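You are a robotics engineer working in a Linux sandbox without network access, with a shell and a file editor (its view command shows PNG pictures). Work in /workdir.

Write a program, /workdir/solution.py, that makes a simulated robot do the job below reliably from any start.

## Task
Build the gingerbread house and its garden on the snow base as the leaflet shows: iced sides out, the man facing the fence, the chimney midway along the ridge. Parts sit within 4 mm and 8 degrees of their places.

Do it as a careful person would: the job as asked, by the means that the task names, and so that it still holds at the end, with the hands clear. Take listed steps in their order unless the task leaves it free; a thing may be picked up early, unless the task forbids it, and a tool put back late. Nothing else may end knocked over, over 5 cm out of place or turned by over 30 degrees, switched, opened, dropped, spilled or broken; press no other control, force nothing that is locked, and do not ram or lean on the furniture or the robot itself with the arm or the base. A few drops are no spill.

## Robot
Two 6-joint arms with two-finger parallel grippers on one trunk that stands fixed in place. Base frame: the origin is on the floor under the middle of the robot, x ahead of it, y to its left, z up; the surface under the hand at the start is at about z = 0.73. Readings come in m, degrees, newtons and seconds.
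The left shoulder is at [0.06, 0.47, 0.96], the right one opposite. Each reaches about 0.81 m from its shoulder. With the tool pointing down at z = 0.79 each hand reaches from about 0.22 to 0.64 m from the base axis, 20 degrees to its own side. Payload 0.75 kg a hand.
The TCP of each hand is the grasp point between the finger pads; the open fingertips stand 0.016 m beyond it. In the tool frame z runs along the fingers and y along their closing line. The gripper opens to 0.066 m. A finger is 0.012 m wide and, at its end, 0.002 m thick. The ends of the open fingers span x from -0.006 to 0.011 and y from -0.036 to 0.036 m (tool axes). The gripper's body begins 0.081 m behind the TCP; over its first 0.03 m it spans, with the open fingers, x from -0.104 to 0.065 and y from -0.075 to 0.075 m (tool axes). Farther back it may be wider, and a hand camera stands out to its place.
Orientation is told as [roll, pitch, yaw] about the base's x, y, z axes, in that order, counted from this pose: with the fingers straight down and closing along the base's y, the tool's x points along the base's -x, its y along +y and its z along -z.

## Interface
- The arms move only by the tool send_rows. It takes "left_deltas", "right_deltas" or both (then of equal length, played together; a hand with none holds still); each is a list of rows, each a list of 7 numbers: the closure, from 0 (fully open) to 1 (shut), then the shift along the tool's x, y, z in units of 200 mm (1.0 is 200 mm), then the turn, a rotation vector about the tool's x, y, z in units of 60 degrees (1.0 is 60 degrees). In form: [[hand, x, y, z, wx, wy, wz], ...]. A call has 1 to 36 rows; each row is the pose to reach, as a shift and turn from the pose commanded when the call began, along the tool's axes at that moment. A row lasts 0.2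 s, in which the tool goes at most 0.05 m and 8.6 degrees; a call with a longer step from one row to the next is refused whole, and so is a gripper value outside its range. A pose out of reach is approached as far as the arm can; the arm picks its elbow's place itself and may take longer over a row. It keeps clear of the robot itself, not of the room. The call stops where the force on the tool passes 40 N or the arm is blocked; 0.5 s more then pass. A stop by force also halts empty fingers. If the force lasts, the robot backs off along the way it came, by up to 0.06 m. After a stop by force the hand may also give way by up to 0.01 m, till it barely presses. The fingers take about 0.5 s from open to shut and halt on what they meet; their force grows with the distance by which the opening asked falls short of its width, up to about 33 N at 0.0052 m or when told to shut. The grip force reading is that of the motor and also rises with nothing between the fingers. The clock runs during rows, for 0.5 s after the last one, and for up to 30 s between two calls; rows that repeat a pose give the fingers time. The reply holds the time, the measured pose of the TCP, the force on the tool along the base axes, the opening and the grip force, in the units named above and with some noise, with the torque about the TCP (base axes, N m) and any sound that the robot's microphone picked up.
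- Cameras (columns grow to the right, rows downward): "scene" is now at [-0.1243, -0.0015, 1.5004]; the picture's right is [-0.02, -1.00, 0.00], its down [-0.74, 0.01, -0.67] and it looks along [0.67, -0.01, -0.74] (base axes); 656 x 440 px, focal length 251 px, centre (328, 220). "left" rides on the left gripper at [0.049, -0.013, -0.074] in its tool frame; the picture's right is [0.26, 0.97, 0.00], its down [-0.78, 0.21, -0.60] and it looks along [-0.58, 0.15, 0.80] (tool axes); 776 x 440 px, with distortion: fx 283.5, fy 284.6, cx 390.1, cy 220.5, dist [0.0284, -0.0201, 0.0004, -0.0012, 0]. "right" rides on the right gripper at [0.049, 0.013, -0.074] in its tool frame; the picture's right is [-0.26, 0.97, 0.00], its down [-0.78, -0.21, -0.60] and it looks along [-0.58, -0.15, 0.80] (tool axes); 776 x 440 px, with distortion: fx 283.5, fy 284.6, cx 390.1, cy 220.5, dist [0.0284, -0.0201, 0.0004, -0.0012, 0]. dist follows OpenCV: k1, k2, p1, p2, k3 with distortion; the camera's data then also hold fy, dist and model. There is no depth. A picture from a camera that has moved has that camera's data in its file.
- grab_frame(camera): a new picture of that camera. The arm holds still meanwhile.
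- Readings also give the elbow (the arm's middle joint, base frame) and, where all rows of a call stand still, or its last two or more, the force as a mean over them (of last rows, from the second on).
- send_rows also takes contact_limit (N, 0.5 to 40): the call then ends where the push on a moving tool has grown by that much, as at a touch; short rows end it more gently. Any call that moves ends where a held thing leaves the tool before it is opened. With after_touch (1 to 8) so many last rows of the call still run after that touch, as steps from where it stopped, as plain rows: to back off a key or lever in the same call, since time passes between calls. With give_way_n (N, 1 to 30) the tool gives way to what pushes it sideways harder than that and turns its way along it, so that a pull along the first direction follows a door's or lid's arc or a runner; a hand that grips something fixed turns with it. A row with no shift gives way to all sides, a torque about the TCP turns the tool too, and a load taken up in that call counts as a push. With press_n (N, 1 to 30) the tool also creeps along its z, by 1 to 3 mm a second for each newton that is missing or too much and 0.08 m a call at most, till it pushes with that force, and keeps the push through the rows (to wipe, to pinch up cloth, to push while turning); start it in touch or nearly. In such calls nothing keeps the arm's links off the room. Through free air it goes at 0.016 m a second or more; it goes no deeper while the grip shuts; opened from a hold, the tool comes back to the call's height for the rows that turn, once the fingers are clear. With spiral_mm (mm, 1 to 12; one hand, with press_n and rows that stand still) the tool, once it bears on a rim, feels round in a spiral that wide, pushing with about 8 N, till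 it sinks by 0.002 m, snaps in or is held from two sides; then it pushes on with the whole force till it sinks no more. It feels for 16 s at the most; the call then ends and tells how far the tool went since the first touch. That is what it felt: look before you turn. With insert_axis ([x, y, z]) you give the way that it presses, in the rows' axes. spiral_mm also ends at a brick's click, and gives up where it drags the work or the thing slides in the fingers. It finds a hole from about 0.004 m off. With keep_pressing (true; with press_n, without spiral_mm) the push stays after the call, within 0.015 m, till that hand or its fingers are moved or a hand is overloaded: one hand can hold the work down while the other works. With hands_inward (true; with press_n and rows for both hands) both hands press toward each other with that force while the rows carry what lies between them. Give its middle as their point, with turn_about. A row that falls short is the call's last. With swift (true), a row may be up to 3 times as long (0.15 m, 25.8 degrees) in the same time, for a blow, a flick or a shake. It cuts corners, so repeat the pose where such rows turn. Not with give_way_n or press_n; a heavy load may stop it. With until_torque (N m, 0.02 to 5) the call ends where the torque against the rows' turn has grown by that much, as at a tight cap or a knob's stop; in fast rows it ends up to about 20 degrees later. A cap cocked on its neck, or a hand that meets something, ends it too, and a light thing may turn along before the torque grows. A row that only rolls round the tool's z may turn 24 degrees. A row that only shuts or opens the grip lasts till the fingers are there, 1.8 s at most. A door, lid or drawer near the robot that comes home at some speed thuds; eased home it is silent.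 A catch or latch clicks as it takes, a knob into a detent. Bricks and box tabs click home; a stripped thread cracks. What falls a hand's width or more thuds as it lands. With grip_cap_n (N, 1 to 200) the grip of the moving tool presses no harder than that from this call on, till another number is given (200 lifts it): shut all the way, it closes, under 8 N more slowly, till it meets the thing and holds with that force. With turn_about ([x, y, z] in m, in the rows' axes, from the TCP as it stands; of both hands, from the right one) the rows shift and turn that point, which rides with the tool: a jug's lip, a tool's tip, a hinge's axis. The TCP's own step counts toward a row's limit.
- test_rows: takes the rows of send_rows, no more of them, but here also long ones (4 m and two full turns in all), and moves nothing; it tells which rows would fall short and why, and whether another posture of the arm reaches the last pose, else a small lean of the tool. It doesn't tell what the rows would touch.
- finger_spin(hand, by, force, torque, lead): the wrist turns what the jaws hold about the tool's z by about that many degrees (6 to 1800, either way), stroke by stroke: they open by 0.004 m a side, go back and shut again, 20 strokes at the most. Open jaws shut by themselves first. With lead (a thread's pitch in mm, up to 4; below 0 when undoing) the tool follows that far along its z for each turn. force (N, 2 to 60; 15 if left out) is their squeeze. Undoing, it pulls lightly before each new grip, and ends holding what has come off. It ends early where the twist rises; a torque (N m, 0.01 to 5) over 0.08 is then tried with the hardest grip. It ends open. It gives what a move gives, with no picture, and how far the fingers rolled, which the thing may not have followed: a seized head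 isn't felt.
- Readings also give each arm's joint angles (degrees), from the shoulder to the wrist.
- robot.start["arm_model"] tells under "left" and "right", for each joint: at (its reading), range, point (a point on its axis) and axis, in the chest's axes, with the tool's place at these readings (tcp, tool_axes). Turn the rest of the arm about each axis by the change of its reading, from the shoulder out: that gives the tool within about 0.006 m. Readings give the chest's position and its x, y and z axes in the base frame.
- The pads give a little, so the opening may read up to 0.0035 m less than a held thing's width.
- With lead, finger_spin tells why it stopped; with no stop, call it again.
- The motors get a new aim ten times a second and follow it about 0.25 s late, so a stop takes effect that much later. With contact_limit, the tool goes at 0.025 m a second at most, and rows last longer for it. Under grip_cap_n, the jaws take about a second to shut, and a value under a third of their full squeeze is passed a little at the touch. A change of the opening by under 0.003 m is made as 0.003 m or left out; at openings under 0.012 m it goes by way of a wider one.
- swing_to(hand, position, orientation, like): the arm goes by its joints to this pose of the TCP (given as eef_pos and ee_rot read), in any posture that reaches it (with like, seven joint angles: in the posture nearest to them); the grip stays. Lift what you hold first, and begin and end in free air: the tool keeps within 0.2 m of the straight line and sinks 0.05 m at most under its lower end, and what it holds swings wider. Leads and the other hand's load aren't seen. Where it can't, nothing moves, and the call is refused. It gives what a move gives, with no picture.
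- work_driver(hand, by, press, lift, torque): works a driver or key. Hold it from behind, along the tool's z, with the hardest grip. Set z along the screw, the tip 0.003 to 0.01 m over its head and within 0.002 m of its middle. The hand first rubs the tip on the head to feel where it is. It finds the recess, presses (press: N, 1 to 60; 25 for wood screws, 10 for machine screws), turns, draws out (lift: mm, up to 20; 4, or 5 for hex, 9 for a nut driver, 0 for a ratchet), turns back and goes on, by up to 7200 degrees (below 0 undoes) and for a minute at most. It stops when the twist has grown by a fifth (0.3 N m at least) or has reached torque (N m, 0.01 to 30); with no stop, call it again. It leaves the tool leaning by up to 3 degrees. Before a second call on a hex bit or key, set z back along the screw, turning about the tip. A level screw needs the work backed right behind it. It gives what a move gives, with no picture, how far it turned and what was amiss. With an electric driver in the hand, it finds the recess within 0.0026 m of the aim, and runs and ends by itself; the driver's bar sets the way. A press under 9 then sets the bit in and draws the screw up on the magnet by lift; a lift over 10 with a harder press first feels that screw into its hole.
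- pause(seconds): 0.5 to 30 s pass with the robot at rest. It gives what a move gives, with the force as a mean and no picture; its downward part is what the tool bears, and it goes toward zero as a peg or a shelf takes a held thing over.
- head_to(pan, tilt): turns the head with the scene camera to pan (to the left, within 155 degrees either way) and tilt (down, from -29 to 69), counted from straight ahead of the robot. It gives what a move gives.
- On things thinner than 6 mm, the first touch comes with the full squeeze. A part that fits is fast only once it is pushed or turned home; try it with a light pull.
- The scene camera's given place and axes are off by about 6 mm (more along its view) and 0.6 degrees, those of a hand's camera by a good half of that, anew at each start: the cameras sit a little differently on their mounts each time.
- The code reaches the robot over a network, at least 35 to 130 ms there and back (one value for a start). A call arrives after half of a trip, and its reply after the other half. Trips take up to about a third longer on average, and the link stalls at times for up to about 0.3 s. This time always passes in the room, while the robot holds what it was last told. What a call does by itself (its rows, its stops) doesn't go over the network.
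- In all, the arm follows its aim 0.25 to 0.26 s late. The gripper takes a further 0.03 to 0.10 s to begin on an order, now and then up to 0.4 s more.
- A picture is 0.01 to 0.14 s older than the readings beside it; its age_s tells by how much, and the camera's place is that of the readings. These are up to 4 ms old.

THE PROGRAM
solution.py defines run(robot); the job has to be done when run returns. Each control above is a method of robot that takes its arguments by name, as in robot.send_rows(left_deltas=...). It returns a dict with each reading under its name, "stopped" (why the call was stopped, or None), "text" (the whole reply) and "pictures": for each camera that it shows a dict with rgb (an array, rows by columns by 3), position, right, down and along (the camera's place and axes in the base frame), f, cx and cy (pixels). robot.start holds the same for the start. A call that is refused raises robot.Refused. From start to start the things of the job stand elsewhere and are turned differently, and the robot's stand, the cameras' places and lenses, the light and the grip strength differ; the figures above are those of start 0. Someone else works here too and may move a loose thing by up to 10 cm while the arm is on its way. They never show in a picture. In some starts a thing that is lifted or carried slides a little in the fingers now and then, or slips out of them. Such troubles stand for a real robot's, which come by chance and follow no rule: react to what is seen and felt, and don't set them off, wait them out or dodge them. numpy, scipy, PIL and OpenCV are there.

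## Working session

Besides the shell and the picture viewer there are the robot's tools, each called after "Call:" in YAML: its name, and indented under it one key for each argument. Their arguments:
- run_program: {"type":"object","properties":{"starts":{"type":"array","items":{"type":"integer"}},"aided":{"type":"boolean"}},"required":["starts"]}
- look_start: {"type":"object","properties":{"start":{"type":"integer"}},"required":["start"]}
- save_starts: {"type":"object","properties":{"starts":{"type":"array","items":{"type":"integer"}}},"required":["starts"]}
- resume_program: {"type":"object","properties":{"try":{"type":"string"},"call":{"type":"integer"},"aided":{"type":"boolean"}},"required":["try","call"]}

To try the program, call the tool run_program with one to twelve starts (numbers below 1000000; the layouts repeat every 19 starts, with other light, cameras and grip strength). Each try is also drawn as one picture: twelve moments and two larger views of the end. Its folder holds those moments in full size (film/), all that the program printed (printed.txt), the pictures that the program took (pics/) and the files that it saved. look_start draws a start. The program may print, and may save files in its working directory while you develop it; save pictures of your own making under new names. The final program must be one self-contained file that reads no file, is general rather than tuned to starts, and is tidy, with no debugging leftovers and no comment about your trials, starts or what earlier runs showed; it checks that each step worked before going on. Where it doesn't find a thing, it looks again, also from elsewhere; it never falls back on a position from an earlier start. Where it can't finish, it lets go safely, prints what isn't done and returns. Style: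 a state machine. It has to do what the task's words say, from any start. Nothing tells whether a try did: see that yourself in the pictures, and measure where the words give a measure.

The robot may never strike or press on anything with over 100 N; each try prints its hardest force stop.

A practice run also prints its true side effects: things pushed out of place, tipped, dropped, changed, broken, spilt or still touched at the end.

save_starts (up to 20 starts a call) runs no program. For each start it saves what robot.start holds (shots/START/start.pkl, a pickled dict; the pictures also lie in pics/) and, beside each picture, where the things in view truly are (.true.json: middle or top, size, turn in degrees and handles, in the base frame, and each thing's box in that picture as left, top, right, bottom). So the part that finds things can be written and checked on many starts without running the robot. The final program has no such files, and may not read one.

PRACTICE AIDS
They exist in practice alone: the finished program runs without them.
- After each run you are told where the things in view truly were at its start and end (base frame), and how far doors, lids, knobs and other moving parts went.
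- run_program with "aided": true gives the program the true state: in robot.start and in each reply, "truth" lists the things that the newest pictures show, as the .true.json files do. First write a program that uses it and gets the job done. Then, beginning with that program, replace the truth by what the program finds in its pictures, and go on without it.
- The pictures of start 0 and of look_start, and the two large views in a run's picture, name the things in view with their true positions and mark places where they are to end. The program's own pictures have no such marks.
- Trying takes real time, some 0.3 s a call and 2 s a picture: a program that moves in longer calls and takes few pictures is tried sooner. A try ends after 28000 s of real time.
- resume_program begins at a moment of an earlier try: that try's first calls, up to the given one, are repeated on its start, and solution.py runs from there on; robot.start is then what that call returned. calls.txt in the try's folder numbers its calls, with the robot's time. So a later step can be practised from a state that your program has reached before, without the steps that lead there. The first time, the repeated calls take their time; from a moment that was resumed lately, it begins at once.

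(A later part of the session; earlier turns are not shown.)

View /workdir/runs/058_start304/film.png

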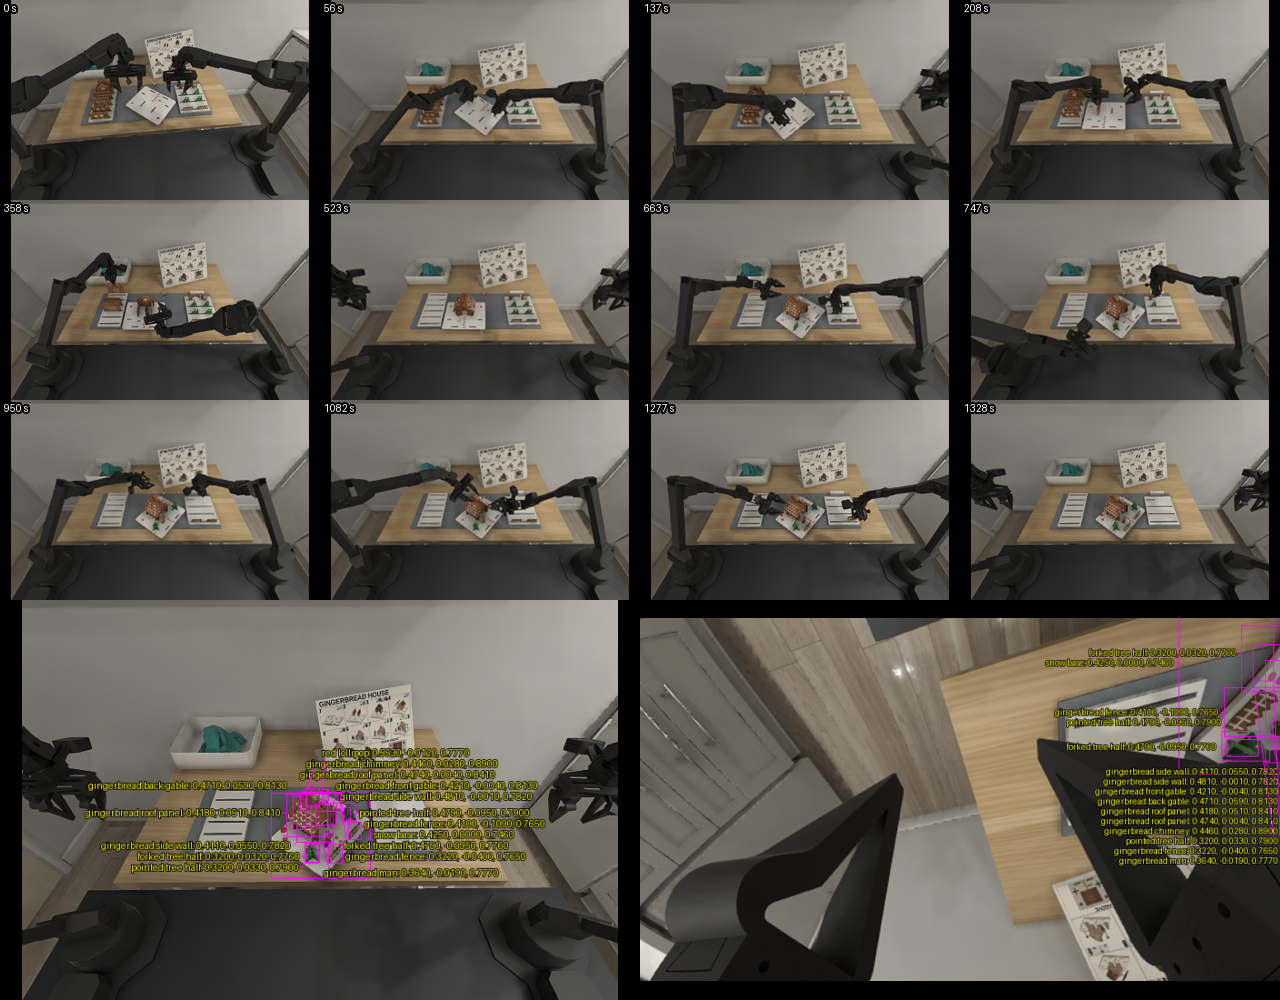

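Call:
run_program:
  starts: [326,327,328,329,330,331,332,333,334,335,336,337]

```text
start 326: the program ran to its end; ended at 1362 s after 944 calls; force stops 0; side effects: none; picture: runs/059_start326/film.png
truly, at the start (base frame, m): snow base middle [0.546, 0.036, 0.746], turned 90.0 degrees; gingerbread side wall middle [0.409, 0.327, 0.776], turned -90.0 degrees; gingerbread side wall middle [0.461, 0.327, 0.776], turned -90.0 degrees; gingerbread front gable middle [0.669, 0.326, 0.797], turned -90.0 degrees; gingerbread back gable middle [0.617, 0.326, 0.797], turned -90.0 degrees; gingerbread roof panel middle [0.513, 0.327, 0.784], turned -90.0 degrees; gingerbread roof panel middle [0.565, 0.327, 0.784], turned -90.0 degrees; gingerbread chimney middle [0.617, -0.334, 0.773], turned -90.0 degrees; forked tree half middle [0.482, -0.243, 0.771], turned -90.0 degrees; pointed tree half middle [0.547, -0.243, 0.774], turned -90.0 degrees; forked tree half middle [0.482, -0.333, 0.771], turned -90.0 degrees; pointed tree half middle [0.547, -0.333, 0.774], turned -90.0 degrees; gingerbread fence middle [0.417, -0.239, 0.76], turned -90.0 degrees; gingerbread fence middle [0.417, -0.337, 0.76], turned -90.0 degrees; gingerbread man middle [0.612, -0.231, 0.771], turned -90.0 degrees; red lollipop middle [0.679, -0.324, 0.772], turned -90.0 degrees
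truly, at the end (base frame, m): snow base middle [0.447, 0.004, 0.746], turned -39.0 degrees; gingerbread side wall middle [0.503, 0.003, 0.782], turned 51.0 degrees; gingerbread side wall middle [0.433, 0.06, 0.782], turned -129.0 degrees; gingerbread front gable middle [0.443, 0.001, 0.813], turned -39.0 degrees; gingerbread back gable middle [0.493, 0.063, 0.813], turned 141.0 degrees; gingerbread roof panel middle [0.44, 0.054, 0.841], turned -129.0 degrees; gingerbread roof panel middle [0.496, 0.009, 0.841], turned 51.0 degrees; gingerbread chimney middle [0.468, 0.031, 0.89], turned -39.0 degrees; forked tree half middle [0.5, -0.092, 0.776], turned -39.0 degrees; pointed tree half middle [0.344, 0.038, 0.79], turned -130.0 degrees; forked tree half middle [0.343, 0.037, 0.776], turned -39.0 degrees; pointed tree half middle [0.501, -0.092, 0.79], turned 51.0 degrees; gingerbread fence middle [0.344, -0.035, 0.765], turned -39.0 degrees; gingerbread fence middle [0.43, -0.105, 0.765], turned -39.0 degrees; gingerbread man middle [0.386, -0.014, 0.777], turned -40.0 degrees; red lollipop middle [0.575, -0.01, 0.777], turned -70.0 degrees

start 327: the program ran to its end; ended at 2081 s after 1607 calls; force stops 0; side effects: none; picture: runs/059_start327/film.png
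truly, at the start (base frame, m): snow base middle [0.471, 0.028, 0.746], turned -131.0 degrees; gingerbread side wall middle [0.407, 0.335, 0.776], turned -90.0 degrees; gingerbread side wall middle [0.459, 0.335, 0.776], turned -90.0 degrees; gingerbread front gable middle [0.667, 0.335, 0.797], turned -90.0 degrees; gingerbread back gable middle [0.615, 0.335, 0.797], turned -90.0 degrees; gingerbread roof panel middle [0.511, 0.335, 0.784], turned -90.0 degrees; gingerbread roof panel middle [0.563, 0.335, 0.784], turned -90.0 degrees; gingerbread chimney middle [0.617, -0.325, 0.773], turned -90.0 degrees; forked tree half middle [0.482, -0.235, 0.771], turned -90.0 degrees; pointed tree half middle [0.547, -0.235, 0.774], turned -90.0 degrees; forked tree half middle [0.482, -0.325, 0.771], turned -90.0 degrees; pointed tree half middle [0.547, -0.325, 0.774], turned -90.0 degrees; gingerbread fence middle [0.417, -0.231, 0.76], turned -90.0 degrees; gingerbread fence middle [0.417, -0.329, 0.76], turned -90.0 degrees; gingerbread man middle [0.612, -0.223, 0.771], turned -90.0 degrees; red lollipop middle [0.679, -0.315, 0.772], turned -90.0 degrees
truly, at the end (base frame, m): snow base middle [0.449, 0.011, 0.746], turned -38.0 degrees; gingerbread side wall middle [0.505, 0.01, 0.782], turned 52.0 degrees; gingerbread side wall middle [0.435, 0.066, 0.782], turned -128.0 degrees; gingerbread front gable middle [0.445, 0.007, 0.813], turned -38.0 degrees; gingerbread back gable middle [0.495, 0.07, 0.813], turned 142.0 degrees; gingerbread roof panel middle [0.498, 0.016, 0.841], turned 52.0 degrees; gingerbread roof panel middle [0.442, 0.062, 0.841], turned -128.0 degrees; gingerbread chimney middle [0.47, 0.039, 0.89], turned -38.0 degrees; forked tree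 half middle [0.344, 0.041, 0.776], turned 141.0 degrees; pointed tree half middle [0.504, -0.084, 0.79], turned 52.0 degrees; forked tree half middle [0.504, -0.084, 0.776], turned 142.0 degrees; pointed tree half middle [0.345, 0.041, 0.79], turned -129.0 degrees; gingerbread fence middle [0.347, -0.031, 0.765], turned -38.0 degrees; gingerbread fence middle [0.435, -0.099, 0.765], turned -38.0 degrees; gingerbread man middle [0.389, -0.009, 0.777], turned -38.0 degrees; red lollipop middle [0.577, -0.001, 0.777], turned -92.0 degrees

start 328: the program ran to its end; ended at 1166 s after 798 calls; force stops 0; side effects: none; picture: runs/059_start328/film.png
truly, at the start (base frame, m): snow base middle [0.412, -0.055, 0.746], turned 6.0 degrees; gingerbread side wall middle [0.357, 0.335, 0.776], turned -90.0 degrees; gingerbread side wall middle [0.409, 0.335, 0.776], turned -90.0 degrees; gingerbread front gable middle [0.617, 0.335, 0.797], turned -90.0 degrees; gingerbread back gable middle [0.565, 0.335, 0.797], turned -90.0 degrees; gingerbread roof panel middle [0.461, 0.335, 0.784], turned -90.0 degrees; gingerbread roof panel middle [0.513, 0.335, 0.784], turned -90.0 degrees; gingerbread chimney middle [0.567, -0.325, 0.773], turned -90.0 degrees; forked tree half middle [0.432, -0.235, 0.771], turned -90.0 degrees; pointed tree half middle [0.497, -0.235, 0.774], turned -90.0 degrees; forked tree half middle [0.432, -0.325, 0.771], turned -90.0 degrees; pointed tree half middle [0.497, -0.325, 0.774], turned -90.0 degrees; gingerbread fence middle [0.367, -0.231, 0.76], turned -90.0 degrees; gingerbread fence middle [0.367, -0.329, 0.76], turned -90.0 degrees; gingerbread man middle [0.562, -0.223, 0.771], turned -90.0 degrees; red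 lollipop middle [0.629, -0.315, 0.772], turned -90.0 degrees
truly, at the end (base frame, m): snow base middle [0.421, 0.001, 0.746], turned -40.0 degrees; gingerbread side wall middle [0.409, 0.057, 0.782], turned -130.0 degrees; gingerbread side wall middle [0.478, -0.001, 0.782], turned 50.0 degrees; gingerbread front gable middle [0.417, -0.003, 0.813], turned -40.0 degrees; gingerbread back gable middle [0.469, 0.059, 0.813], turned 140.0 degrees; gingerbread roof panel middle [0.416, 0.052, 0.841], turned -130.0 degrees; gingerbread roof panel middle [0.471, 0.005, 0.841], turned 50.0 degrees; gingerbread chimney middle [0.443, 0.028, 0.89], turned -40.0 degrees; forked tree half middle [0.475, -0.095, 0.776], turned -40.0 degrees; pointed tree half middle [0.318, 0.036, 0.79], turned -130.0 degrees; forked tree half middle [0.318, 0.036, 0.776], turned 140.0 degrees; pointed tree half middle [0.475, -0.095, 0.79], turned -130.0 degrees; gingerbread fence middle [0.317, -0.035, 0.765], turned -40.0 degrees; gingerbread fence middle [0.403, -0.107, 0.765], turned -40.0 degrees; gingerbread man middle [0.36, -0.016, 0.777], turned -40.0 degrees; red lollipop middle [0.549, -0.013, 0.777], turned -39.0 degrees

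start 329: the program ran to its end; ended at 1339 s after 914 calls; force stops 0; side effects: none; picture: runs/059_start329/film.png
truly, at the start (base frame, m): snow base middle [0.371, 0.117, 0.746], turned -88.0 degrees; gingerbread side wall middle [0.357, 0.335, 0.776], turned -90.0 degrees; gingerbread side wall middle [0.409, 0.335, 0.776], turned -90.0 degrees; gingerbread front gable middle [0.617, 0.335, 0.797], turned -90.0 degrees; gingerbread back gable middle [0.565, 0.335, 0.797], turned -90.0 degrees; gingerbread roof panel middle [0.461, 0.335, 0.784], turned -90.0 degrees; gingerbread roof panel middle [0.513, 0.335, 0.784], turned -90.0 degrees; gingerbread chimney middle [0.567, -0.325, 0.773], turned -90.0 degrees; forked tree half middle [0.432, -0.235, 0.771], turned -90.0 degrees; pointed tree half middle [0.497, -0.235, 0.774], turned -90.0 degrees; forked tree half middle [0.432, -0.325, 0.771], turned -90.0 degrees; pointed tree half middle [0.497, -0.325, 0.774], turned -90.0 degrees; gingerbread fence middle [0.367, -0.231, 0.76], turned -90.0 degrees; gingerbread fence middle [0.367, -0.329, 0.76], turned -90.0 degrees; gingerbread man middle [0.562, -0.223, 0.771], turned -90.0 degrees; red lollipop middle [0.629, -0.315, 0.772], turned -90.0 degrees
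truly, at the end (base frame, m): snow base middle [0.427, -0.001, 0.746], turned -39.0 degrees; gingerbread side wall middle [0.413, 0.055, 0.782], turned -129.0 degrees; gingerbread side wall middle [0.484, -0.001, 0.782], turned 51.0 degrees; gingerbread front gable middle [0.423, -0.004, 0.813], turned -39.0 degrees; gingerbread back gable middle [0.473, 0.059, 0.813], turned 141.0 degrees; gingerbread roof panel middle [0.42, 0.051, 0.841], turned -129.0 degrees; gingerbread roof panel middle [0.476, 0.004, 0.841], turned 51.0 degrees; gingerbread chimney middle [0.448, 0.027, 0.89], turned -39.0 degrees; forked tree half middle [0.322, 0.032, 0.776], turned -39.0 degrees; pointed tree half middle [0.322, 0.032, 0.79], turned -129.0 degrees; forked tree half middle [0.482, -0.095, 0.776], turned 142.0 degrees; pointed tree half middle [0.483, -0.095, 0.79], turned -128.0 degrees; gingerbread fence middle [0.412, -0.11, 0.765], turned -39.0 degrees; gingerbread fence middle [0.324, -0.04, 0.765], turned -39.0 degrees; gingerbread man middle [0.366, -0.019, 0.777], turned -38.0 degrees; red lollipop middle [0.557, -0.013, 0.777], turned -54.0 degrees

start 330: the program ran to its end; ended at 1253 s after 851 calls; force stops 0; side effects: none; picture: runs/059_start330/film.png
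truly, at the start (base frame, m): snow base middle [0.4, 0.073, 0.746], turned -50.0 degrees; gingerbread side wall middle [0.257, 0.335, 0.776], turned -90.0 degrees; gingerbread side wall middle [0.309, 0.335, 0.776], turned -90.0 degrees; gingerbread front gable middle [0.517, 0.335, 0.797], turned -90.0 degrees; gingerbread back gable middle [0.465, 0.335, 0.797], turned -90.0 degrees; gingerbread roof panel middle [0.361, 0.335, 0.784], turned -90.0 degrees; gingerbread roof panel middle [0.413, 0.335, 0.784], turned -90.0 degrees; gingerbread chimney middle [0.467, -0.325, 0.773], turned -90.0 degrees; forked tree half middle [0.332, -0.235, 0.771], turned -90.0 degrees; pointed tree half middle [0.397, -0.235, 0.774], turned -90.0 degrees; forked tree half middle [0.332, -0.325, 0.771], turned -90.0 degrees; pointed tree half middle [0.397, -0.325, 0.774], turned -90.0 degrees; gingerbread fence middle [0.267, -0.231, 0.76], turned -90.0 degrees; gingerbread fence middle [0.267, -0.329, 0.76], turned -90.0 degrees; gingerbread man middle [0.462, -0.223, 0.771], turned -90.0 degrees; red lollipop middle [0.529, -0.315, 0.772], turned -90.0 degrees
truly, at the end (base frame, m): snow base middle [0.429, 0.001, 0.746], turned -40.0 degrees; gingerbread side wall middle [0.417, 0.057, 0.782], turned -130.0 degrees; gingerbread side wall middle [0.486, -0.001, 0.782], turned 50.0 degrees; gingerbread front gable middle [0.426, -0.002, 0.813], turned -40.0 degrees; gingerbread back gable middle [0.477, 0.059, 0.813], turned 140.0 degrees; gingerbread roof panel middle [0.424, 0.052, 0.841], turned -130.0 degrees; gingerbread roof panel middle [0.479, 0.005, 0.841], turned 50.0 degrees; gingerbread chimney middle [0.451, 0.028, 0.89], turned 140.0 degrees; forked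 tree half middle [0.326, 0.036, 0.776], turned 140.0 degrees; pointed tree half middle [0.327, 0.036, 0.79], turned -130.0 degrees; forked tree half middle [0.481, -0.094, 0.776], turned -40.0 degrees; pointed tree half middle [0.481, -0.094, 0.79], turned 50.0 degrees; gingerbread fence middle [0.411, -0.107, 0.765], turned -40.0 degrees; gingerbread fence middle [0.325, -0.035, 0.765], turned -40.0 degrees; gingerbread man middle [0.367, -0.015, 0.777], turned -40.0 degrees; red lollipop middle [0.557, -0.014, 0.777], turned -131.0 degrees
dropped: roof

start 331: the program ran to its end; ended at 1047 s after 643 calls; force stops 0; side effects: none; picture: runs/059_start331/film.png
truly, at the start (base frame, m): snow base middle [0.489, 0.014, 0.746], turned -22.0 degrees; gingerbread side wall middle [0.357, 0.335, 0.776], turned -90.0 degrees; gingerbread side wall middle [0.409, 0.335, 0.776], turned -90.0 degrees; gingerbread front gable middle [0.617, 0.335, 0.797], turned -90.0 degrees; gingerbread back gable middle [0.565, 0.335, 0.797], turned -90.0 degrees; gingerbread roof panel middle [0.461, 0.335, 0.784], turned -90.0 degrees; gingerbread roof panel middle [0.513, 0.335, 0.784], turned -90.0 degrees; gingerbread chimney middle [0.567, -0.325, 0.773], turned -90.0 degrees; forked tree half middle [0.432, -0.235, 0.771], turned -90.0 degrees; pointed tree half middle [0.497, -0.235, 0.774], turned -90.0 degrees; forked tree half middle [0.432, -0.325, 0.771], turned -90.0 degrees; pointed tree half middle [0.497, -0.325, 0.774], turned -90.0 degrees; gingerbread fence middle [0.367, -0.231, 0.76], turned -90.0 degrees; gingerbread fence middle [0.367, -0.329, 0.76], turned -90.0 degrees; gingerbread man middle [0.562, -0.223, 0.771], turned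 -90.0 degrees; red lollipop middle [0.629, -0.315, 0.772], turned -90.0 degrees
truly, at the end (base frame, m): snow base middle [0.43, 0.004, 0.746], turned -38.0 degrees; gingerbread side wall middle [0.486, 0.004, 0.782], turned 52.0 degrees; gingerbread side wall middle [0.415, 0.06, 0.782], turned -128.0 degrees; gingerbread front gable middle [0.425, 0.0, 0.813], turned -38.0 degrees; gingerbread back gable middle [0.475, 0.063, 0.813], turned 142.0 degrees; gingerbread roof panel middle [0.422, 0.055, 0.841], turned -128.0 degrees; gingerbread roof panel middle [0.478, 0.009, 0.841], turned 52.0 degrees; gingerbread chimney middle [0.45, 0.032, 0.89], turned -38.0 degrees; forked tree half middle [0.485, -0.09, 0.776], turned -38.0 degrees; pointed tree half middle [0.484, -0.09, 0.79], turned -128.0 degrees; forked tree half middle [0.324, 0.035, 0.776], turned -39.0 degrees; pointed tree half middle [0.325, 0.035, 0.79], turned -129.0 degrees; gingerbread fence middle [0.414, -0.105, 0.765], turned -38.0 degrees; gingerbread fence middle [0.327, -0.036, 0.765], turned -38.0 degrees; gingerbread man middle [0.369, -0.014, 0.777], turned -38.0 degrees; red lollipop middle [0.558, -0.007, 0.777], turned -95.0 degrees

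start 332: the program ran to its end; ended at 1376 s after 992 calls; force stops 0; side effects: none; picture: runs/059_start332/film.png
truly, at the start (base frame, m): snow base middle [0.5, 0.067, 0.746], turned 6.0 degrees; gingerbread side wall middle [0.357, 0.335, 0.776], turned -90.0 degrees; gingerbread side wall middle [0.409, 0.335, 0.776], turned -90.0 degrees; gingerbread front gable middle [0.617, 0.335, 0.797], turned -90.0 degrees; gingerbread back gable middle [0.565, 0.335, 0.797], turned -90.0 degrees; gingerbread roof panel middle [0.461, 0.335, 0.784], turned -90.0 degrees; gingerbread roof panel middle [0.513, 0.335, 0.784], turned -90.0 degrees; gingerbread chimney middle [0.567, -0.325, 0.773], turned -90.0 degrees; forked tree half middle [0.432, -0.235, 0.771], turned -90.0 degrees; pointed tree half middle [0.497, -0.235, 0.774], turned -90.0 degrees; forked tree half middle [0.432, -0.325, 0.771], turned -90.0 degrees; pointed tree half middle [0.497, -0.325, 0.774], turned -90.0 degrees; gingerbread fence middle [0.367, -0.231, 0.76], turned -90.0 degrees; gingerbread fence middle [0.367, -0.329, 0.76], turned -90.0 degrees; gingerbread man middle [0.562, -0.223, 0.771], turned -90.0 degrees; red lollipop middle [0.649, -0.316, 0.759], turned 101.0 degrees
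truly, at the end (base frame, m): snow base middle [0.433, 0.002, 0.746], turned -39.0 degrees; gingerbread side wall middle [0.42, 0.057, 0.782], turned -129.0 degrees; gingerbread side wall middle [0.489, 0.0, 0.782], turned 51.0 degrees; gingerbread front gable middle [0.429, -0.002, 0.813], turned -39.0 degrees; gingerbread back gable middle [0.479, 0.06, 0.813], turned 141.0 degrees; gingerbread roof panel middle [0.426, 0.052, 0.841], turned -129.0 degrees; gingerbread roof panel middle [0.482, 0.005, 0.841], turned 51.0 degrees; gingerbread chimney middle [0.454, 0.028, 0.89], turned -39.0 degrees; forked tree half middle [0.486, -0.094, 0.776], turned 141.0 degrees; pointed tree half middle [0.328, 0.035, 0.79], turned -129.0 degrees; forked tree half middle [0.329, 0.035, 0.776], turned 141.0 degrees; pointed tree half middle [0.486, -0.093, 0.79], turned -129.0 degrees; gingerbread fence middle [0.417, -0.107, 0.765], turned -39.0 degrees; gingerbread fence middle [0.329, -0.036, 0.765], turned -39.0 degrees; gingerbread man middle [0.372, -0.016, 0.777], turned -39.0 degrees; red lollipop middle [0.561, -0.011, 0.777], turned 0.0 degrees

start 333: the program ran to its end; ended at 1406 s after 980 calls; force stops 0; side effects: none; picture: runs/059_start333/film.png
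truly, at the start (base frame, m): snow base middle [0.434, 0.023, 0.746], turned -25.0 degrees; gingerbread side wall middle [0.357, 0.335, 0.776], turned -90.0 degrees; gingerbread side wall middle [0.409, 0.335, 0.776], turned -90.0 degrees; gingerbread front gable middle [0.617, 0.335, 0.797], turned -90.0 degrees; gingerbread back gable middle [0.565, 0.335, 0.797], turned -90.0 degrees; gingerbread roof panel middle [0.461, 0.335, 0.784], turned -90.0 degrees; gingerbread roof panel middle [0.513, 0.335, 0.784], turned -90.0 degrees; gingerbread chimney middle [0.567, -0.325, 0.773], turned -90.0 degrees; forked tree half middle [0.432, -0.235, 0.771], turned -90.0 degrees; pointed tree half middle [0.497, -0.235, 0.774], turned -90.0 degrees; forked tree half middle [0.432, -0.325, 0.771], turned -90.0 degrees; pointed tree half middle [0.497, -0.325, 0.774], turned -90.0 degrees; gingerbread fence middle [0.367, -0.231, 0.76], turned -90.0 degrees; gingerbread fence middle [0.367, -0.329, 0.76], turned -90.0 degrees; gingerbread man middle [0.562, -0.223, 0.771], turned -90.0 degrees; red lollipop middle [0.629, -0.315, 0.772], turned -90.0 degrees
truly, at the end (base frame, m): snow base middle [0.433, 0.004, 0.746], turned -38.0 degrees; gingerbread side wall middle [0.419, 0.06, 0.782], turned -128.0 degrees; gingerbread side wall middle [0.49, 0.005, 0.782], turned 52.0 degrees; gingerbread front gable middle [0.429, 0.002, 0.813], turned -38.0 degrees; gingerbread back gable middle [0.479, 0.065, 0.813], turned 142.0 degrees; gingerbread roof panel middle [0.482, 0.011, 0.841], turned 52.0 degrees; gingerbread roof panel middle [0.426, 0.056, 0.841], turned -128.0 degrees; gingerbread chimney middle [0.454, 0.033, 0.89], turned -38.0 degrees; forked tree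 half middle [0.489, -0.089, 0.776], turned 142.0 degrees; pointed tree half middle [0.329, 0.036, 0.79], turned -128.0 degrees; forked tree half middle [0.329, 0.035, 0.776], turned -38.0 degrees; pointed tree half middle [0.488, -0.088, 0.79], turned -128.0 degrees; gingerbread fence middle [0.331, -0.036, 0.765], turned -38.0 degrees; gingerbread fence middle [0.418, -0.105, 0.765], turned -38.0 degrees; gingerbread man middle [0.373, -0.015, 0.777], turned -38.0 degrees; red lollipop middle [0.561, -0.006, 0.777], turned 9.0 degrees

start 334: the program ran to its end; ended at 1122 s after 708 calls; force stops 0; side effects: none; picture: runs/059_start334/film.png
truly, at the start (base frame, m): snow base middle [0.449, 0.089, 0.746], turned -38.0 degrees; gingerbread side wall middle [0.357, 0.335, 0.776], turned -90.0 degrees; gingerbread side wall middle [0.409, 0.335, 0.776], turned -90.0 degrees; gingerbread front gable middle [0.617, 0.335, 0.797], turned -90.0 degrees; gingerbread back gable middle [0.565, 0.335, 0.797], turned -90.0 degrees; gingerbread roof panel middle [0.461, 0.335, 0.784], turned -90.0 degrees; gingerbread roof panel middle [0.513, 0.335, 0.784], turned -90.0 degrees; gingerbread chimney middle [0.567, -0.325, 0.773], turned -90.0 degrees; forked tree half middle [0.432, -0.235, 0.771], turned -90.0 degrees; pointed tree half middle [0.497, -0.235, 0.774], turned -90.0 degrees; forked tree half middle [0.432, -0.325, 0.771], turned -90.0 degrees; pointed tree half middle [0.497, -0.325, 0.774], turned -90.0 degrees; gingerbread fence middle [0.367, -0.231, 0.76], turned -90.0 degrees; gingerbread fence middle [0.367, -0.329, 0.76], turned -90.0 degrees; gingerbread man middle [0.562, -0.223, 0.771], turned -90.0 degrees; red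 lollipop middle [0.644, -0.148, 0.741], turned -108.0 degrees
truly, at the end (base frame, m): snow base middle [0.431, 0.004, 0.746], turned -38.0 degrees; gingerbread side wall middle [0.488, 0.004, 0.782], turned 52.0 degrees; gingerbread side wall middle [0.417, 0.06, 0.782], turned -128.0 degrees; gingerbread front gable middle [0.427, 0.001, 0.813], turned -38.0 degrees; gingerbread back gable middle [0.477, 0.064, 0.813], turned 142.0 degrees; gingerbread roof panel middle [0.48, 0.009, 0.841], turned 52.0 degrees; gingerbread roof panel middle [0.424, 0.055, 0.841], turned -128.0 degrees; gingerbread chimney middle [0.452, 0.032, 0.89], turned -38.0 degrees; forked tree half middle [0.487, -0.089, 0.776], turned -38.0 degrees; pointed tree half middle [0.326, 0.034, 0.79], turned -128.0 degrees; forked tree half middle [0.326, 0.034, 0.776], turned -38.0 degrees; pointed tree half middle [0.487, -0.089, 0.79], turned -128.0 degrees; gingerbread fence middle [0.329, -0.037, 0.765], turned -38.0 degrees; gingerbread fence middle [0.416, -0.105, 0.765], turned -38.0 degrees; gingerbread man middle [0.37, -0.015, 0.777], turned -38.0 degrees; red lollipop middle [0.558, -0.006, 0.777], turned -106.0 degrees

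start 335: the program ran to its end; ended at 1163 s after 730 calls; force stops 0; side effects: none; picture: runs/059_start335/film.png
truly, at the start (base frame, m): snow base middle [0.444, 0.048, 0.746], turned -80.0 degrees; gingerbread side wall middle [0.357, 0.335, 0.776], turned -90.0 degrees; gingerbread side wall middle [0.409, 0.335, 0.776], turned -90.0 degrees; gingerbread front gable middle [0.617, 0.335, 0.797], turned -90.0 degrees; gingerbread back gable middle [0.565, 0.335, 0.797], turned -90.0 degrees; gingerbread roof panel middle [0.461, 0.335, 0.784], turned -90.0 degrees; gingerbread roof panel middle [0.513, 0.335, 0.784], turned -90.0 degrees; gingerbread chimney middle [0.567, -0.325, 0.773], turned -90.0 degrees; forked tree half middle [0.432, -0.235, 0.771], turned -90.0 degrees; pointed tree half middle [0.497, -0.235, 0.774], turned -90.0 degrees; forked tree half middle [0.432, -0.325, 0.771], turned -90.0 degrees; pointed tree half middle [0.497, -0.325, 0.774], turned -90.0 degrees; gingerbread fence middle [0.367, -0.231, 0.76], turned -90.0 degrees; gingerbread fence middle [0.367, -0.329, 0.76], turned -90.0 degrees; gingerbread man middle [0.562, -0.223, 0.771], turned -90.0 degrees; red lollipop middle [0.629, -0.315, 0.772], turned -90.0 degrees
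truly, at the end (base frame, m): snow base middle [0.427, 0.003, 0.746], turned -39.0 degrees; gingerbread side wall middle [0.414, 0.059, 0.782], turned -129.0 degrees; gingerbread side wall middle [0.483, 0.002, 0.782], turned 51.0 degrees; gingerbread front gable middle [0.423, -0.001, 0.813], turned -39.0 degrees; gingerbread back gable middle [0.473, 0.062, 0.813], turned 141.0 degrees; gingerbread roof panel middle [0.476, 0.007, 0.841], turned 51.0 degrees; gingerbread roof panel middle [0.421, 0.054, 0.841], turned -129.0 degrees; gingerbread chimney middle [0.448, 0.03, 0.89], turned 141.0 degrees; forked tree half middle [0.323, 0.035, 0.776], turned 141.0 degrees; pointed tree half middle [0.482, -0.092, 0.79], turned 52.0 degrees; forked tree half middle [0.482, -0.092, 0.776], turned -38.0 degrees; pointed tree half middle [0.323, 0.035, 0.79], turned 51.0 degrees; gingerbread fence middle [0.412, -0.107, 0.765], turned -39.0 degrees; gingerbread fence middle [0.324, -0.037, 0.765], turned -39.0 degrees; gingerbread man middle [0.367, -0.016, 0.777], turned -39.0 degrees; red lollipop middle [0.555, -0.011, 0.777], turned -95.0 degrees
dropped: back gable

start 336: the program ran to its end; ended at 1458 s after 1052 calls; force stops 0; side effects: none; picture: runs/059_start336/film.png
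truly, at the start (base frame, m): snow base middle [0.366, -0.037, 0.746], turned 178.0 degrees; gingerbread side wall middle [0.307, 0.335, 0.776], turned -90.0 degrees; gingerbread side wall middle [0.359, 0.335, 0.776], turned -90.0 degrees; gingerbread front gable middle [0.567, 0.335, 0.797], turned -90.0 degrees; gingerbread back gable middle [0.515, 0.335, 0.797], turned -90.0 degrees; gingerbread roof panel middle [0.411, 0.335, 0.784], turned -90.0 degrees; gingerbread roof panel middle [0.463, 0.335, 0.784], turned -90.0 degrees; gingerbread chimney middle [0.517, -0.325, 0.773], turned -90.0 degrees; forked tree half middle [0.382, -0.235, 0.771], turned -90.0 degrees; pointed tree half middle [0.447, -0.235, 0.774], turned -90.0 degrees; forked tree half middle [0.382, -0.325, 0.771], turned -90.0 degrees; pointed tree half middle [0.447, -0.325, 0.774], turned -90.0 degrees; gingerbread fence middle [0.317, -0.231, 0.76], turned -90.0 degrees; gingerbread fence middle [0.317, -0.329, 0.76], turned -90.0 degrees; gingerbread man middle [0.512, -0.223, 0.771], turned -90.0 degrees; red lollipop middle [0.594, -0.324, 0.772], turned 41.0 degrees
truly, at the end (base frame, m): snow base middle [0.43, 0.001, 0.746], turned -39.0 degrees; gingerbread side wall middle [0.486, -0.001, 0.782], turned 51.0 degrees; gingerbread side wall middle [0.417, 0.057, 0.782], turned -129.0 degrees; gingerbread front gable middle [0.426, -0.002, 0.813], turned -40.0 degrees; gingerbread back gable middle [0.476, 0.059, 0.813], turned 140.0 degrees; gingerbread roof panel middle [0.423, 0.052, 0.841], turned -130.0 degrees; gingerbread roof panel middle [0.479, 0.005, 0.841], turned 50.0 degrees; gingerbread chimney middle [0.451, 0.028, 0.89], turned -40.0 degrees; forked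 tree half middle [0.326, 0.035, 0.776], turned -40.0 degrees; pointed tree half middle [0.327, 0.035, 0.79], turned -130.0 degrees; forked tree half middle [0.484, -0.094, 0.776], turned -40.0 degrees; pointed tree half middle [0.484, -0.094, 0.79], turned -130.0 degrees; gingerbread fence middle [0.326, -0.036, 0.765], turned -39.0 degrees; gingerbread fence middle [0.413, -0.107, 0.765], turned -39.0 degrees; gingerbread man middle [0.369, -0.016, 0.777], turned -39.0 degrees; red lollipop middle [0.557, -0.013, 0.777], turned 104.0 degrees

start 337: the program ran to its end; ended at 1258 s after 807 calls; force stops 0; side effects: none; picture: runs/059_start337/film.png
truly, at the start (base frame, m): snow base middle [0.464, 0.005, 0.746], turned 27.0 degrees; gingerbread side wall middle [0.357, 0.335, 0.776], turned -90.0 degrees; gingerbread side wall middle [0.409, 0.335, 0.776], turned -90.0 degrees; gingerbread front gable middle [0.617, 0.335, 0.797], turned -90.0 degrees; gingerbread back gable middle [0.565, 0.335, 0.797], turned -90.0 degrees; gingerbread roof panel middle [0.461, 0.335, 0.784], turned -90.0 degrees; gingerbread roof panel middle [0.513, 0.335, 0.784], turned -90.0 degrees; gingerbread chimney middle [0.567, -0.325, 0.773], turned -90.0 degrees; forked tree half middle [0.432, -0.235, 0.771], turned -90.0 degrees; pointed tree half middle [0.497, -0.235, 0.774], turned -90.0 degrees; forked tree half middle [0.432, -0.325, 0.771], turned -90.0 degrees; pointed tree half middle [0.497, -0.325, 0.774], turned -90.0 degrees; gingerbread fence middle [0.367, -0.231, 0.76], turned -90.0 degrees; gingerbread fence middle [0.367, -0.329, 0.76], turned -90.0 degrees; gingerbread man middle [0.562, -0.223, 0.771], turned -90.0 degrees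; red lollipop middle [0.613, -0.341, 0.752], turned 71.0 degrees
truly, at the end (base frame, m): snow base middle [0.424, -0.001, 0.746], turned -39.0 degrees; gingerbread side wall middle [0.48, -0.002, 0.782], turned 51.0 degrees; gingerbread side wall middle [0.411, 0.055, 0.782], turned -129.0 degrees; gingerbread front gable middle [0.42, -0.003, 0.813], turned -39.0 degrees; gingerbread back gable middle [0.47, 0.058, 0.813], turned 141.0 degrees; gingerbread roof panel middle [0.473, 0.004, 0.841], turned 51.0 degrees; gingerbread roof panel middle [0.417, 0.05, 0.841], turned -129.0 degrees; gingerbread chimney middle [0.445, 0.027, 0.89], turned -39.0 degrees; forked tree half middle [0.478, -0.096, 0.776], turned 141.0 degrees; pointed tree half middle [0.319, 0.034, 0.79], turned -129.0 degrees; forked tree half middle [0.319, 0.034, 0.776], turned -39.0 degrees; pointed tree half middle [0.478, -0.097, 0.79], turned 51.0 degrees; gingerbread fence middle [0.408, -0.11, 0.765], turned -39.0 degrees; gingerbread fence middle [0.321, -0.039, 0.765], turned -39.0 degrees; gingerbread man middle [0.363, -0.018, 0.777], turned -39.0 degrees; red lollipop middle [0.384, 0.121, 0.777], turned -24.0 degrees
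```

```bash
cd /workdir; cmp solution.py old/final_059.py && echo same; for s in runs/059_*; do echo $s $(cat $s/printed.txt | tr '\n' ';') $(ls $s/pics/*.png | wc -l); done; ls runs/059_start327/pics | sort -n | tail -12; tail -14 runs/059_start327/calls.txt
```

```text
same
runs/059_start326 331
runs/059_start327 533
runs/059_start328 300
runs/059_start329 329
runs/059_start330 dropped: roof; 310
runs/059_start331 254
runs/059_start332 359
runs/059_start333 338
runs/059_start334 263
runs/059_start335 dropped: back gable; 273
runs/059_start336 365
runs/059_start337 298
1641_right.json
1641_right.png
1644_left.json
1644_left.png
1645_right.json
1645_right.png
1647_left.json
1647_left.png
1650_right.json
1650_right.png
1652_left.json
1652_left.png
1594 2045.8 s grab_frame
1595 2047.4 s send_rows
1596 2049.8 s send_rows
1597 2049.9 s grab_frame
1598 2050.0 s grab_frame
1599 2056.3 s send_rows
1600 2056.4 s grab_frame
1601 2063.0 s send_rows
1602 2064.2 s send_rows
1603 2064.3 s grab_frame
1604 2068.8 s send_rows
1605 2069.0 s grab_frame
1606 2076.6 s send_rows
1607 2080.6 s send_rows
```

View /workdir/runs/059_start327/film.png

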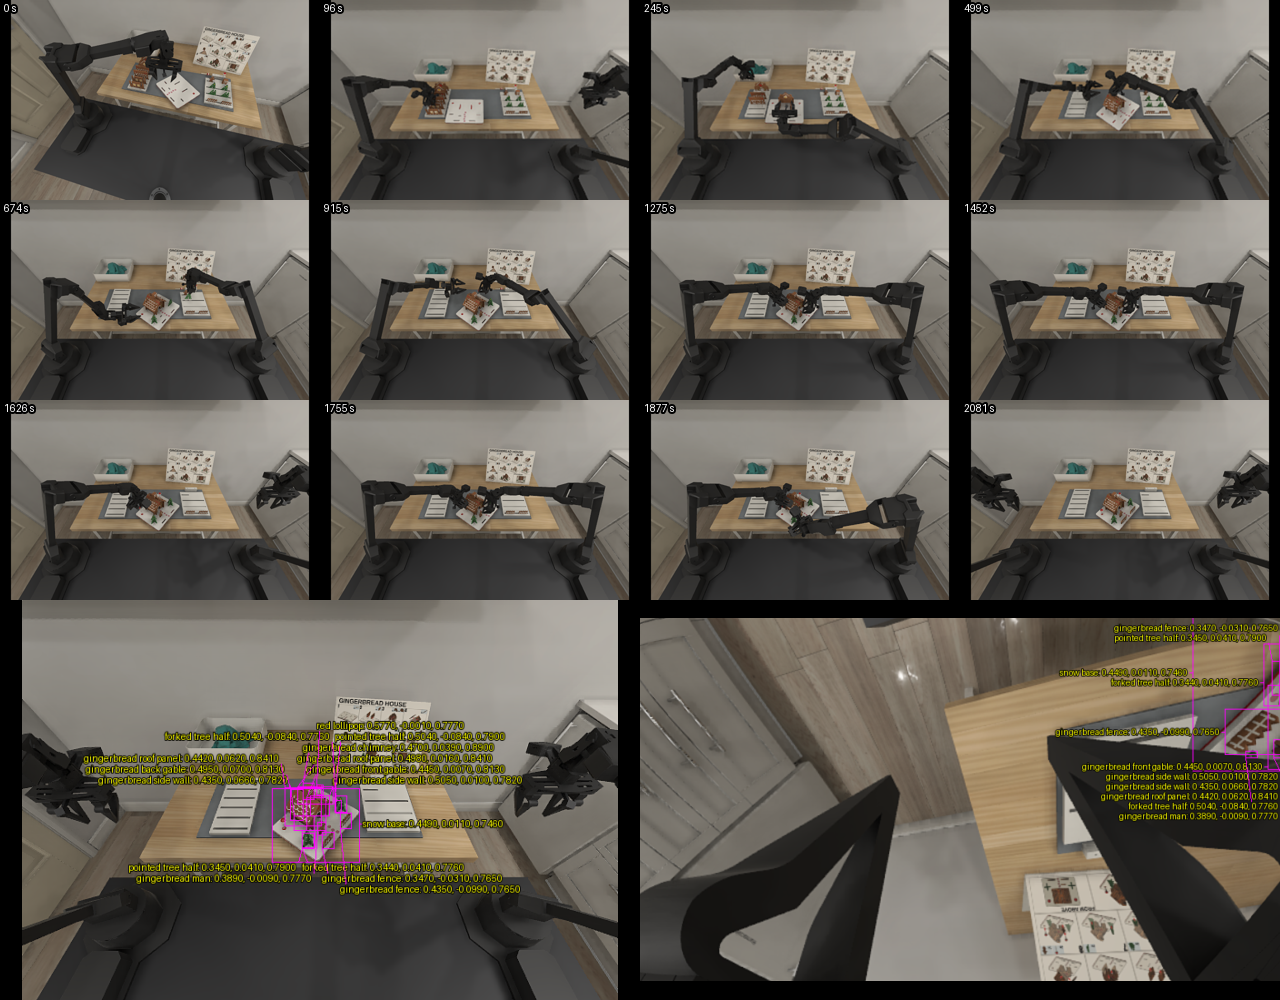

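```bash
cd /workdir && cat runs/059_start327/pics/1652_left.json | head -c 600; echo; grep -n "class Match" -A45 src/c_vision.py | head -90; grep -n "def garden" -A26 src/g_planning.py; cat src/d_belief.py
```

```text
{"position": [0.5728, 0.2375, 0.9712], "right": [-0.8534, 0.4717, 0.2219], "down": [0.2153, 0.7066, -0.6741], "along": [-0.4747, -0.5275, -0.7046], "f": 283.5, "cx": 390.1, "cy": 220.5, "fy": 284.6, "dist": [0.0284, -0.0201, 0.0004, -0.0012, 0], "model": "radial", "age_s": 0.102}
175:class Match:
176-    """The pose of a thing in a camera's frame, fitted to the picture's edges.
177-
178-    Its evidence is above zero where the picture speaks for the thing's being there, and below
179-    zero where it speaks against it.
180-    """
181-
182-    def __init__(self, view, expected, prior, pieces, others, rng):
183-        self.place, self.prior, self.covariance = expected, prior, prior
184-        self.quality = self.evidence = self.surprise = 0.0
185-        self.outline = Outline(view, expected, pieces, others)
186-        self.expected_support = self.outline.weight.sum()
187-        if len(self.outline.points) < 8:
188-            return
189-        self.place = expected @ from_twist(self.outline.search(expected, prior, rng))
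190-        stiffness = np.linalg.inv(prior)
191-        for spans in ((3.5, 2.5), (2, 1.5)):
192-            outline = self.outline = Outline(view, self.place, pieces, others)
193-            if len(outline.points) < 8:
194-                return
195-            for span in spans:
196-                offset, normals, good = outline.measure(self.place, span)
197-                slope = np.einsum("pi,pij->pj", normals, outline.motion(self.place))
198-                away, step = to_twist(inverse(expected) @ self.place), np.zeros(6)
199-                for scale in np.array([1, 0.6, 0.4, 0.3, 0.3]) * span:
200-                    miss = offset - slope @ step
201-                    trust = 1 / (1 + miss ** 2 / (scale ** 2 + outline.noise ** 2)) ** 2
202-                    weight = outline.weight * good * trust / outline.noise ** 2
203-                    information = (slope.T * weight) @ slope + stiffness
204-                    step = np.linalg.solve(information, (slope.T * weight) @ offset - stiffness @ away)
205-                self.place = self.place @ from_twist(step)
206-        self.fitting = good & (np.abs(offset - slope @ step) < 0.5 + 1.2 * outline.noise)
207-        self.covariance, extent = np.linalg.inv(information), outline.weight.sum()
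208-        self.quality = outline.weight @ self.fitting / extent
209-        self.surprise = np.sqrt((away + step) @ stiffness @ (away + step))
210-        freedom = np.linalg.slogdet(prior @ information)[1]
211-        self.evidence = 3 * extent / (1 + extent / 50) * (self.quality - 0.35) - self.surprise ** 2 / 2 - freedom / 4
212-
213-    def settled(self):
214-        """Whether a wider search could not do better."""
215-        return self.expected_support < 3 or self.quality > 0.72 and self.surprise < 3
216-
217-
218-class Clues:
219-    """Where a picture shows colours that the known things don't account for."""
220-
194:def garden():
195-    """The places of the garden's parts, in the order of the leaflet's steps."""
196-    forks = {s: Spot(f"{side} forked tree half", "forked tree", standing(102 * s, -40, 0, 0), "right", 16,
197-                     spins=(0, 180)) for s, side in SIDES.items()}
198-    points = [Spot(f"{side} pointed tree half", "pointed tree", standing(102 * s, -40, 0, 90), "right", 51, depth=24.0,
199-                   hover=60.0, lead=(0, 14, 0), mates=[forks[s]], spins=(0, 180)) for s, side in SIDES.items()]
200-    for spot in points:
201-        spot.close, spot.let_go = spot.mates, shift(y=12)
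202-    man = Spot("man", "man", standing(-36, -52, 0, 0), "right", 33)
203-    man.let_go = turn_about((0, -5, 0), X, 5)
204-    sweets = [Spot(f"{SIDES[s]} lollipop", "lollipop", shift(108 * s, 70, 46), "right", 0, depth=10.8, way=-Z,
205-                   lead=(0, 0, -58), spins=range(0, 360, 15)) for s in (1, -1)]
206-    sweets[0].stopovers = sweets[1:]
207-    for spot in sweets:
208-        spot.let_go = shift(z=1.2)
209-    fences = [Spot(f"{side} fence", "fence", standing(56 * s, -95, 0, 0), "right", 13) for s, side in SIDES.items()]
210-    return [*forks.values(), *points, man, *sweets, *fences]
211-
212-
213-class Grasp:
214-    """The tool's pose in a part's frame, and the part's width between the fingers.
215-
216-    The tool may lean by `give` degrees to reach the part, and `sink` so far beyond it as to feel
217-    the top that it lies on. Only a `final` grasp puts a part in its place.
218-    """
219-
220-    def __init__(self, tool, width, cost, play=16.0, give=0.0, sink=0.0, final=False):
# ---------------------------------------------------------------- what is believed to be where

class Belief:
    """One Kalman filter over the errors of the arms, the cameras and all things' places."""

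    def __init__(self):
        self.frames, self.covariance = [], np.zeros((0, 0))

    def enrol(self, frame):
        self.frames.append(frame)
        self.covariance = np.pad(self.covariance, (0, 6))
        return slice(len(self.covariance) - 6, len(self.covariance))

    def loosen(self, frame, noise, memory=1.0):
        self.covariance[frame.rows] *= memory
        self.covariance[:, frame.rows] *= memory
        self.covariance[frame.rows, frame.rows] += noise

    def link(self, observer, frame):
        """How all errors twist a frame, in its own axes, as the observer sees it."""
        return adjoint(inverse(frame.world())) @ (frame.influence() - observer.influence())

    def doubt(self, observer, frame):
        link = self.link(observer, frame)
        return link @ self.covariance @ link.T + spread(0.1, 0.04)

    def absorb(self, observer, frame, place, prior, posterior):
        """Takes in that the frame's place was refined from the prior to the posterior."""
        gain = self.covariance @ self.link(observer, frame).T @ np.linalg.inv(prior)
        for _ in range(3):
            errors = gain @ to_twist(inverse(inverse(observer.world()) @ frame.world()) @ place)
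            for other in self.frames:
                other.correct(errors[other.rows])
        self.covariance -= gain @ (prior - posterior) @ gain.T
        self.covariance = (self.covariance + self.covariance.T) / 2


class Frame:
    """A pose that rides on a parent frame (or on the room) and is known within some spread."""

    def __init__(self, belief, parent, local, doubt):
        self.belief, self.rows = belief, belief.enrol(self)
        self.settle(parent, local, doubt)

    def settle(self, parent, local, doubt, pivot=np.eye(4)):
        self.parent, self.local = parent, local
        self.belief.loosen(self, about(pivot, doubt), memory=0.0)

    def world(self):
        return self.local if self.parent is None else self.parent.world() @ self.local

    def twists(self):
        return adjoint(self.world())

    def influence(self):
        out = np.zeros((6, len(self.belief.covariance))) if self.parent is None else self.parent.influence()
        out[:, self.rows] = self.twists()
        return out

    def correct(self, error):
        self.local = self.local @ from_twist(error)


class Joints(Frame):
    """An arm's end, by its joint readings and their unknown offsets."""

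    def __init__(self, belief, hand):
        super().__init__(belief, None, np.eye(4), np.diag(np.radians([1.2, 2, 2.2, 2, 2.2, 2]) ** 2))
        self.hand, self.read, self.offset = hand, np.zeros(6), np.zeros(6)

    def world(self):
        return forward(self.hand, self.read + self.offset)

    def twists(self):
        return joint_twists(self.hand, self.read + self.offset)

    def slopes(self, point):
        """How fast each joint moves a point that rides on the arm's end."""
        twists = self.twists()
        return twists[:3] + np.cross(twists[3:].T, point).T

    def correct(self, error):
        self.offset = self.offset + error


class Thing(Frame):
    def __init__(self, belief, name, pieces, parent, local, doubt):
        super().__init__(belief, parent, local, doubt)
        self.name, self.pieces, self.located = name, pieces, True
        self.hull = Hull(np.vstack([piece.cloud(5.0) for piece in pieces]))
        self.middle = (self.hull.skin.min(0) + self.hull.skin.max(0)) / 2

    def centre(self):
        return carry(self.world(), self.middle)
```

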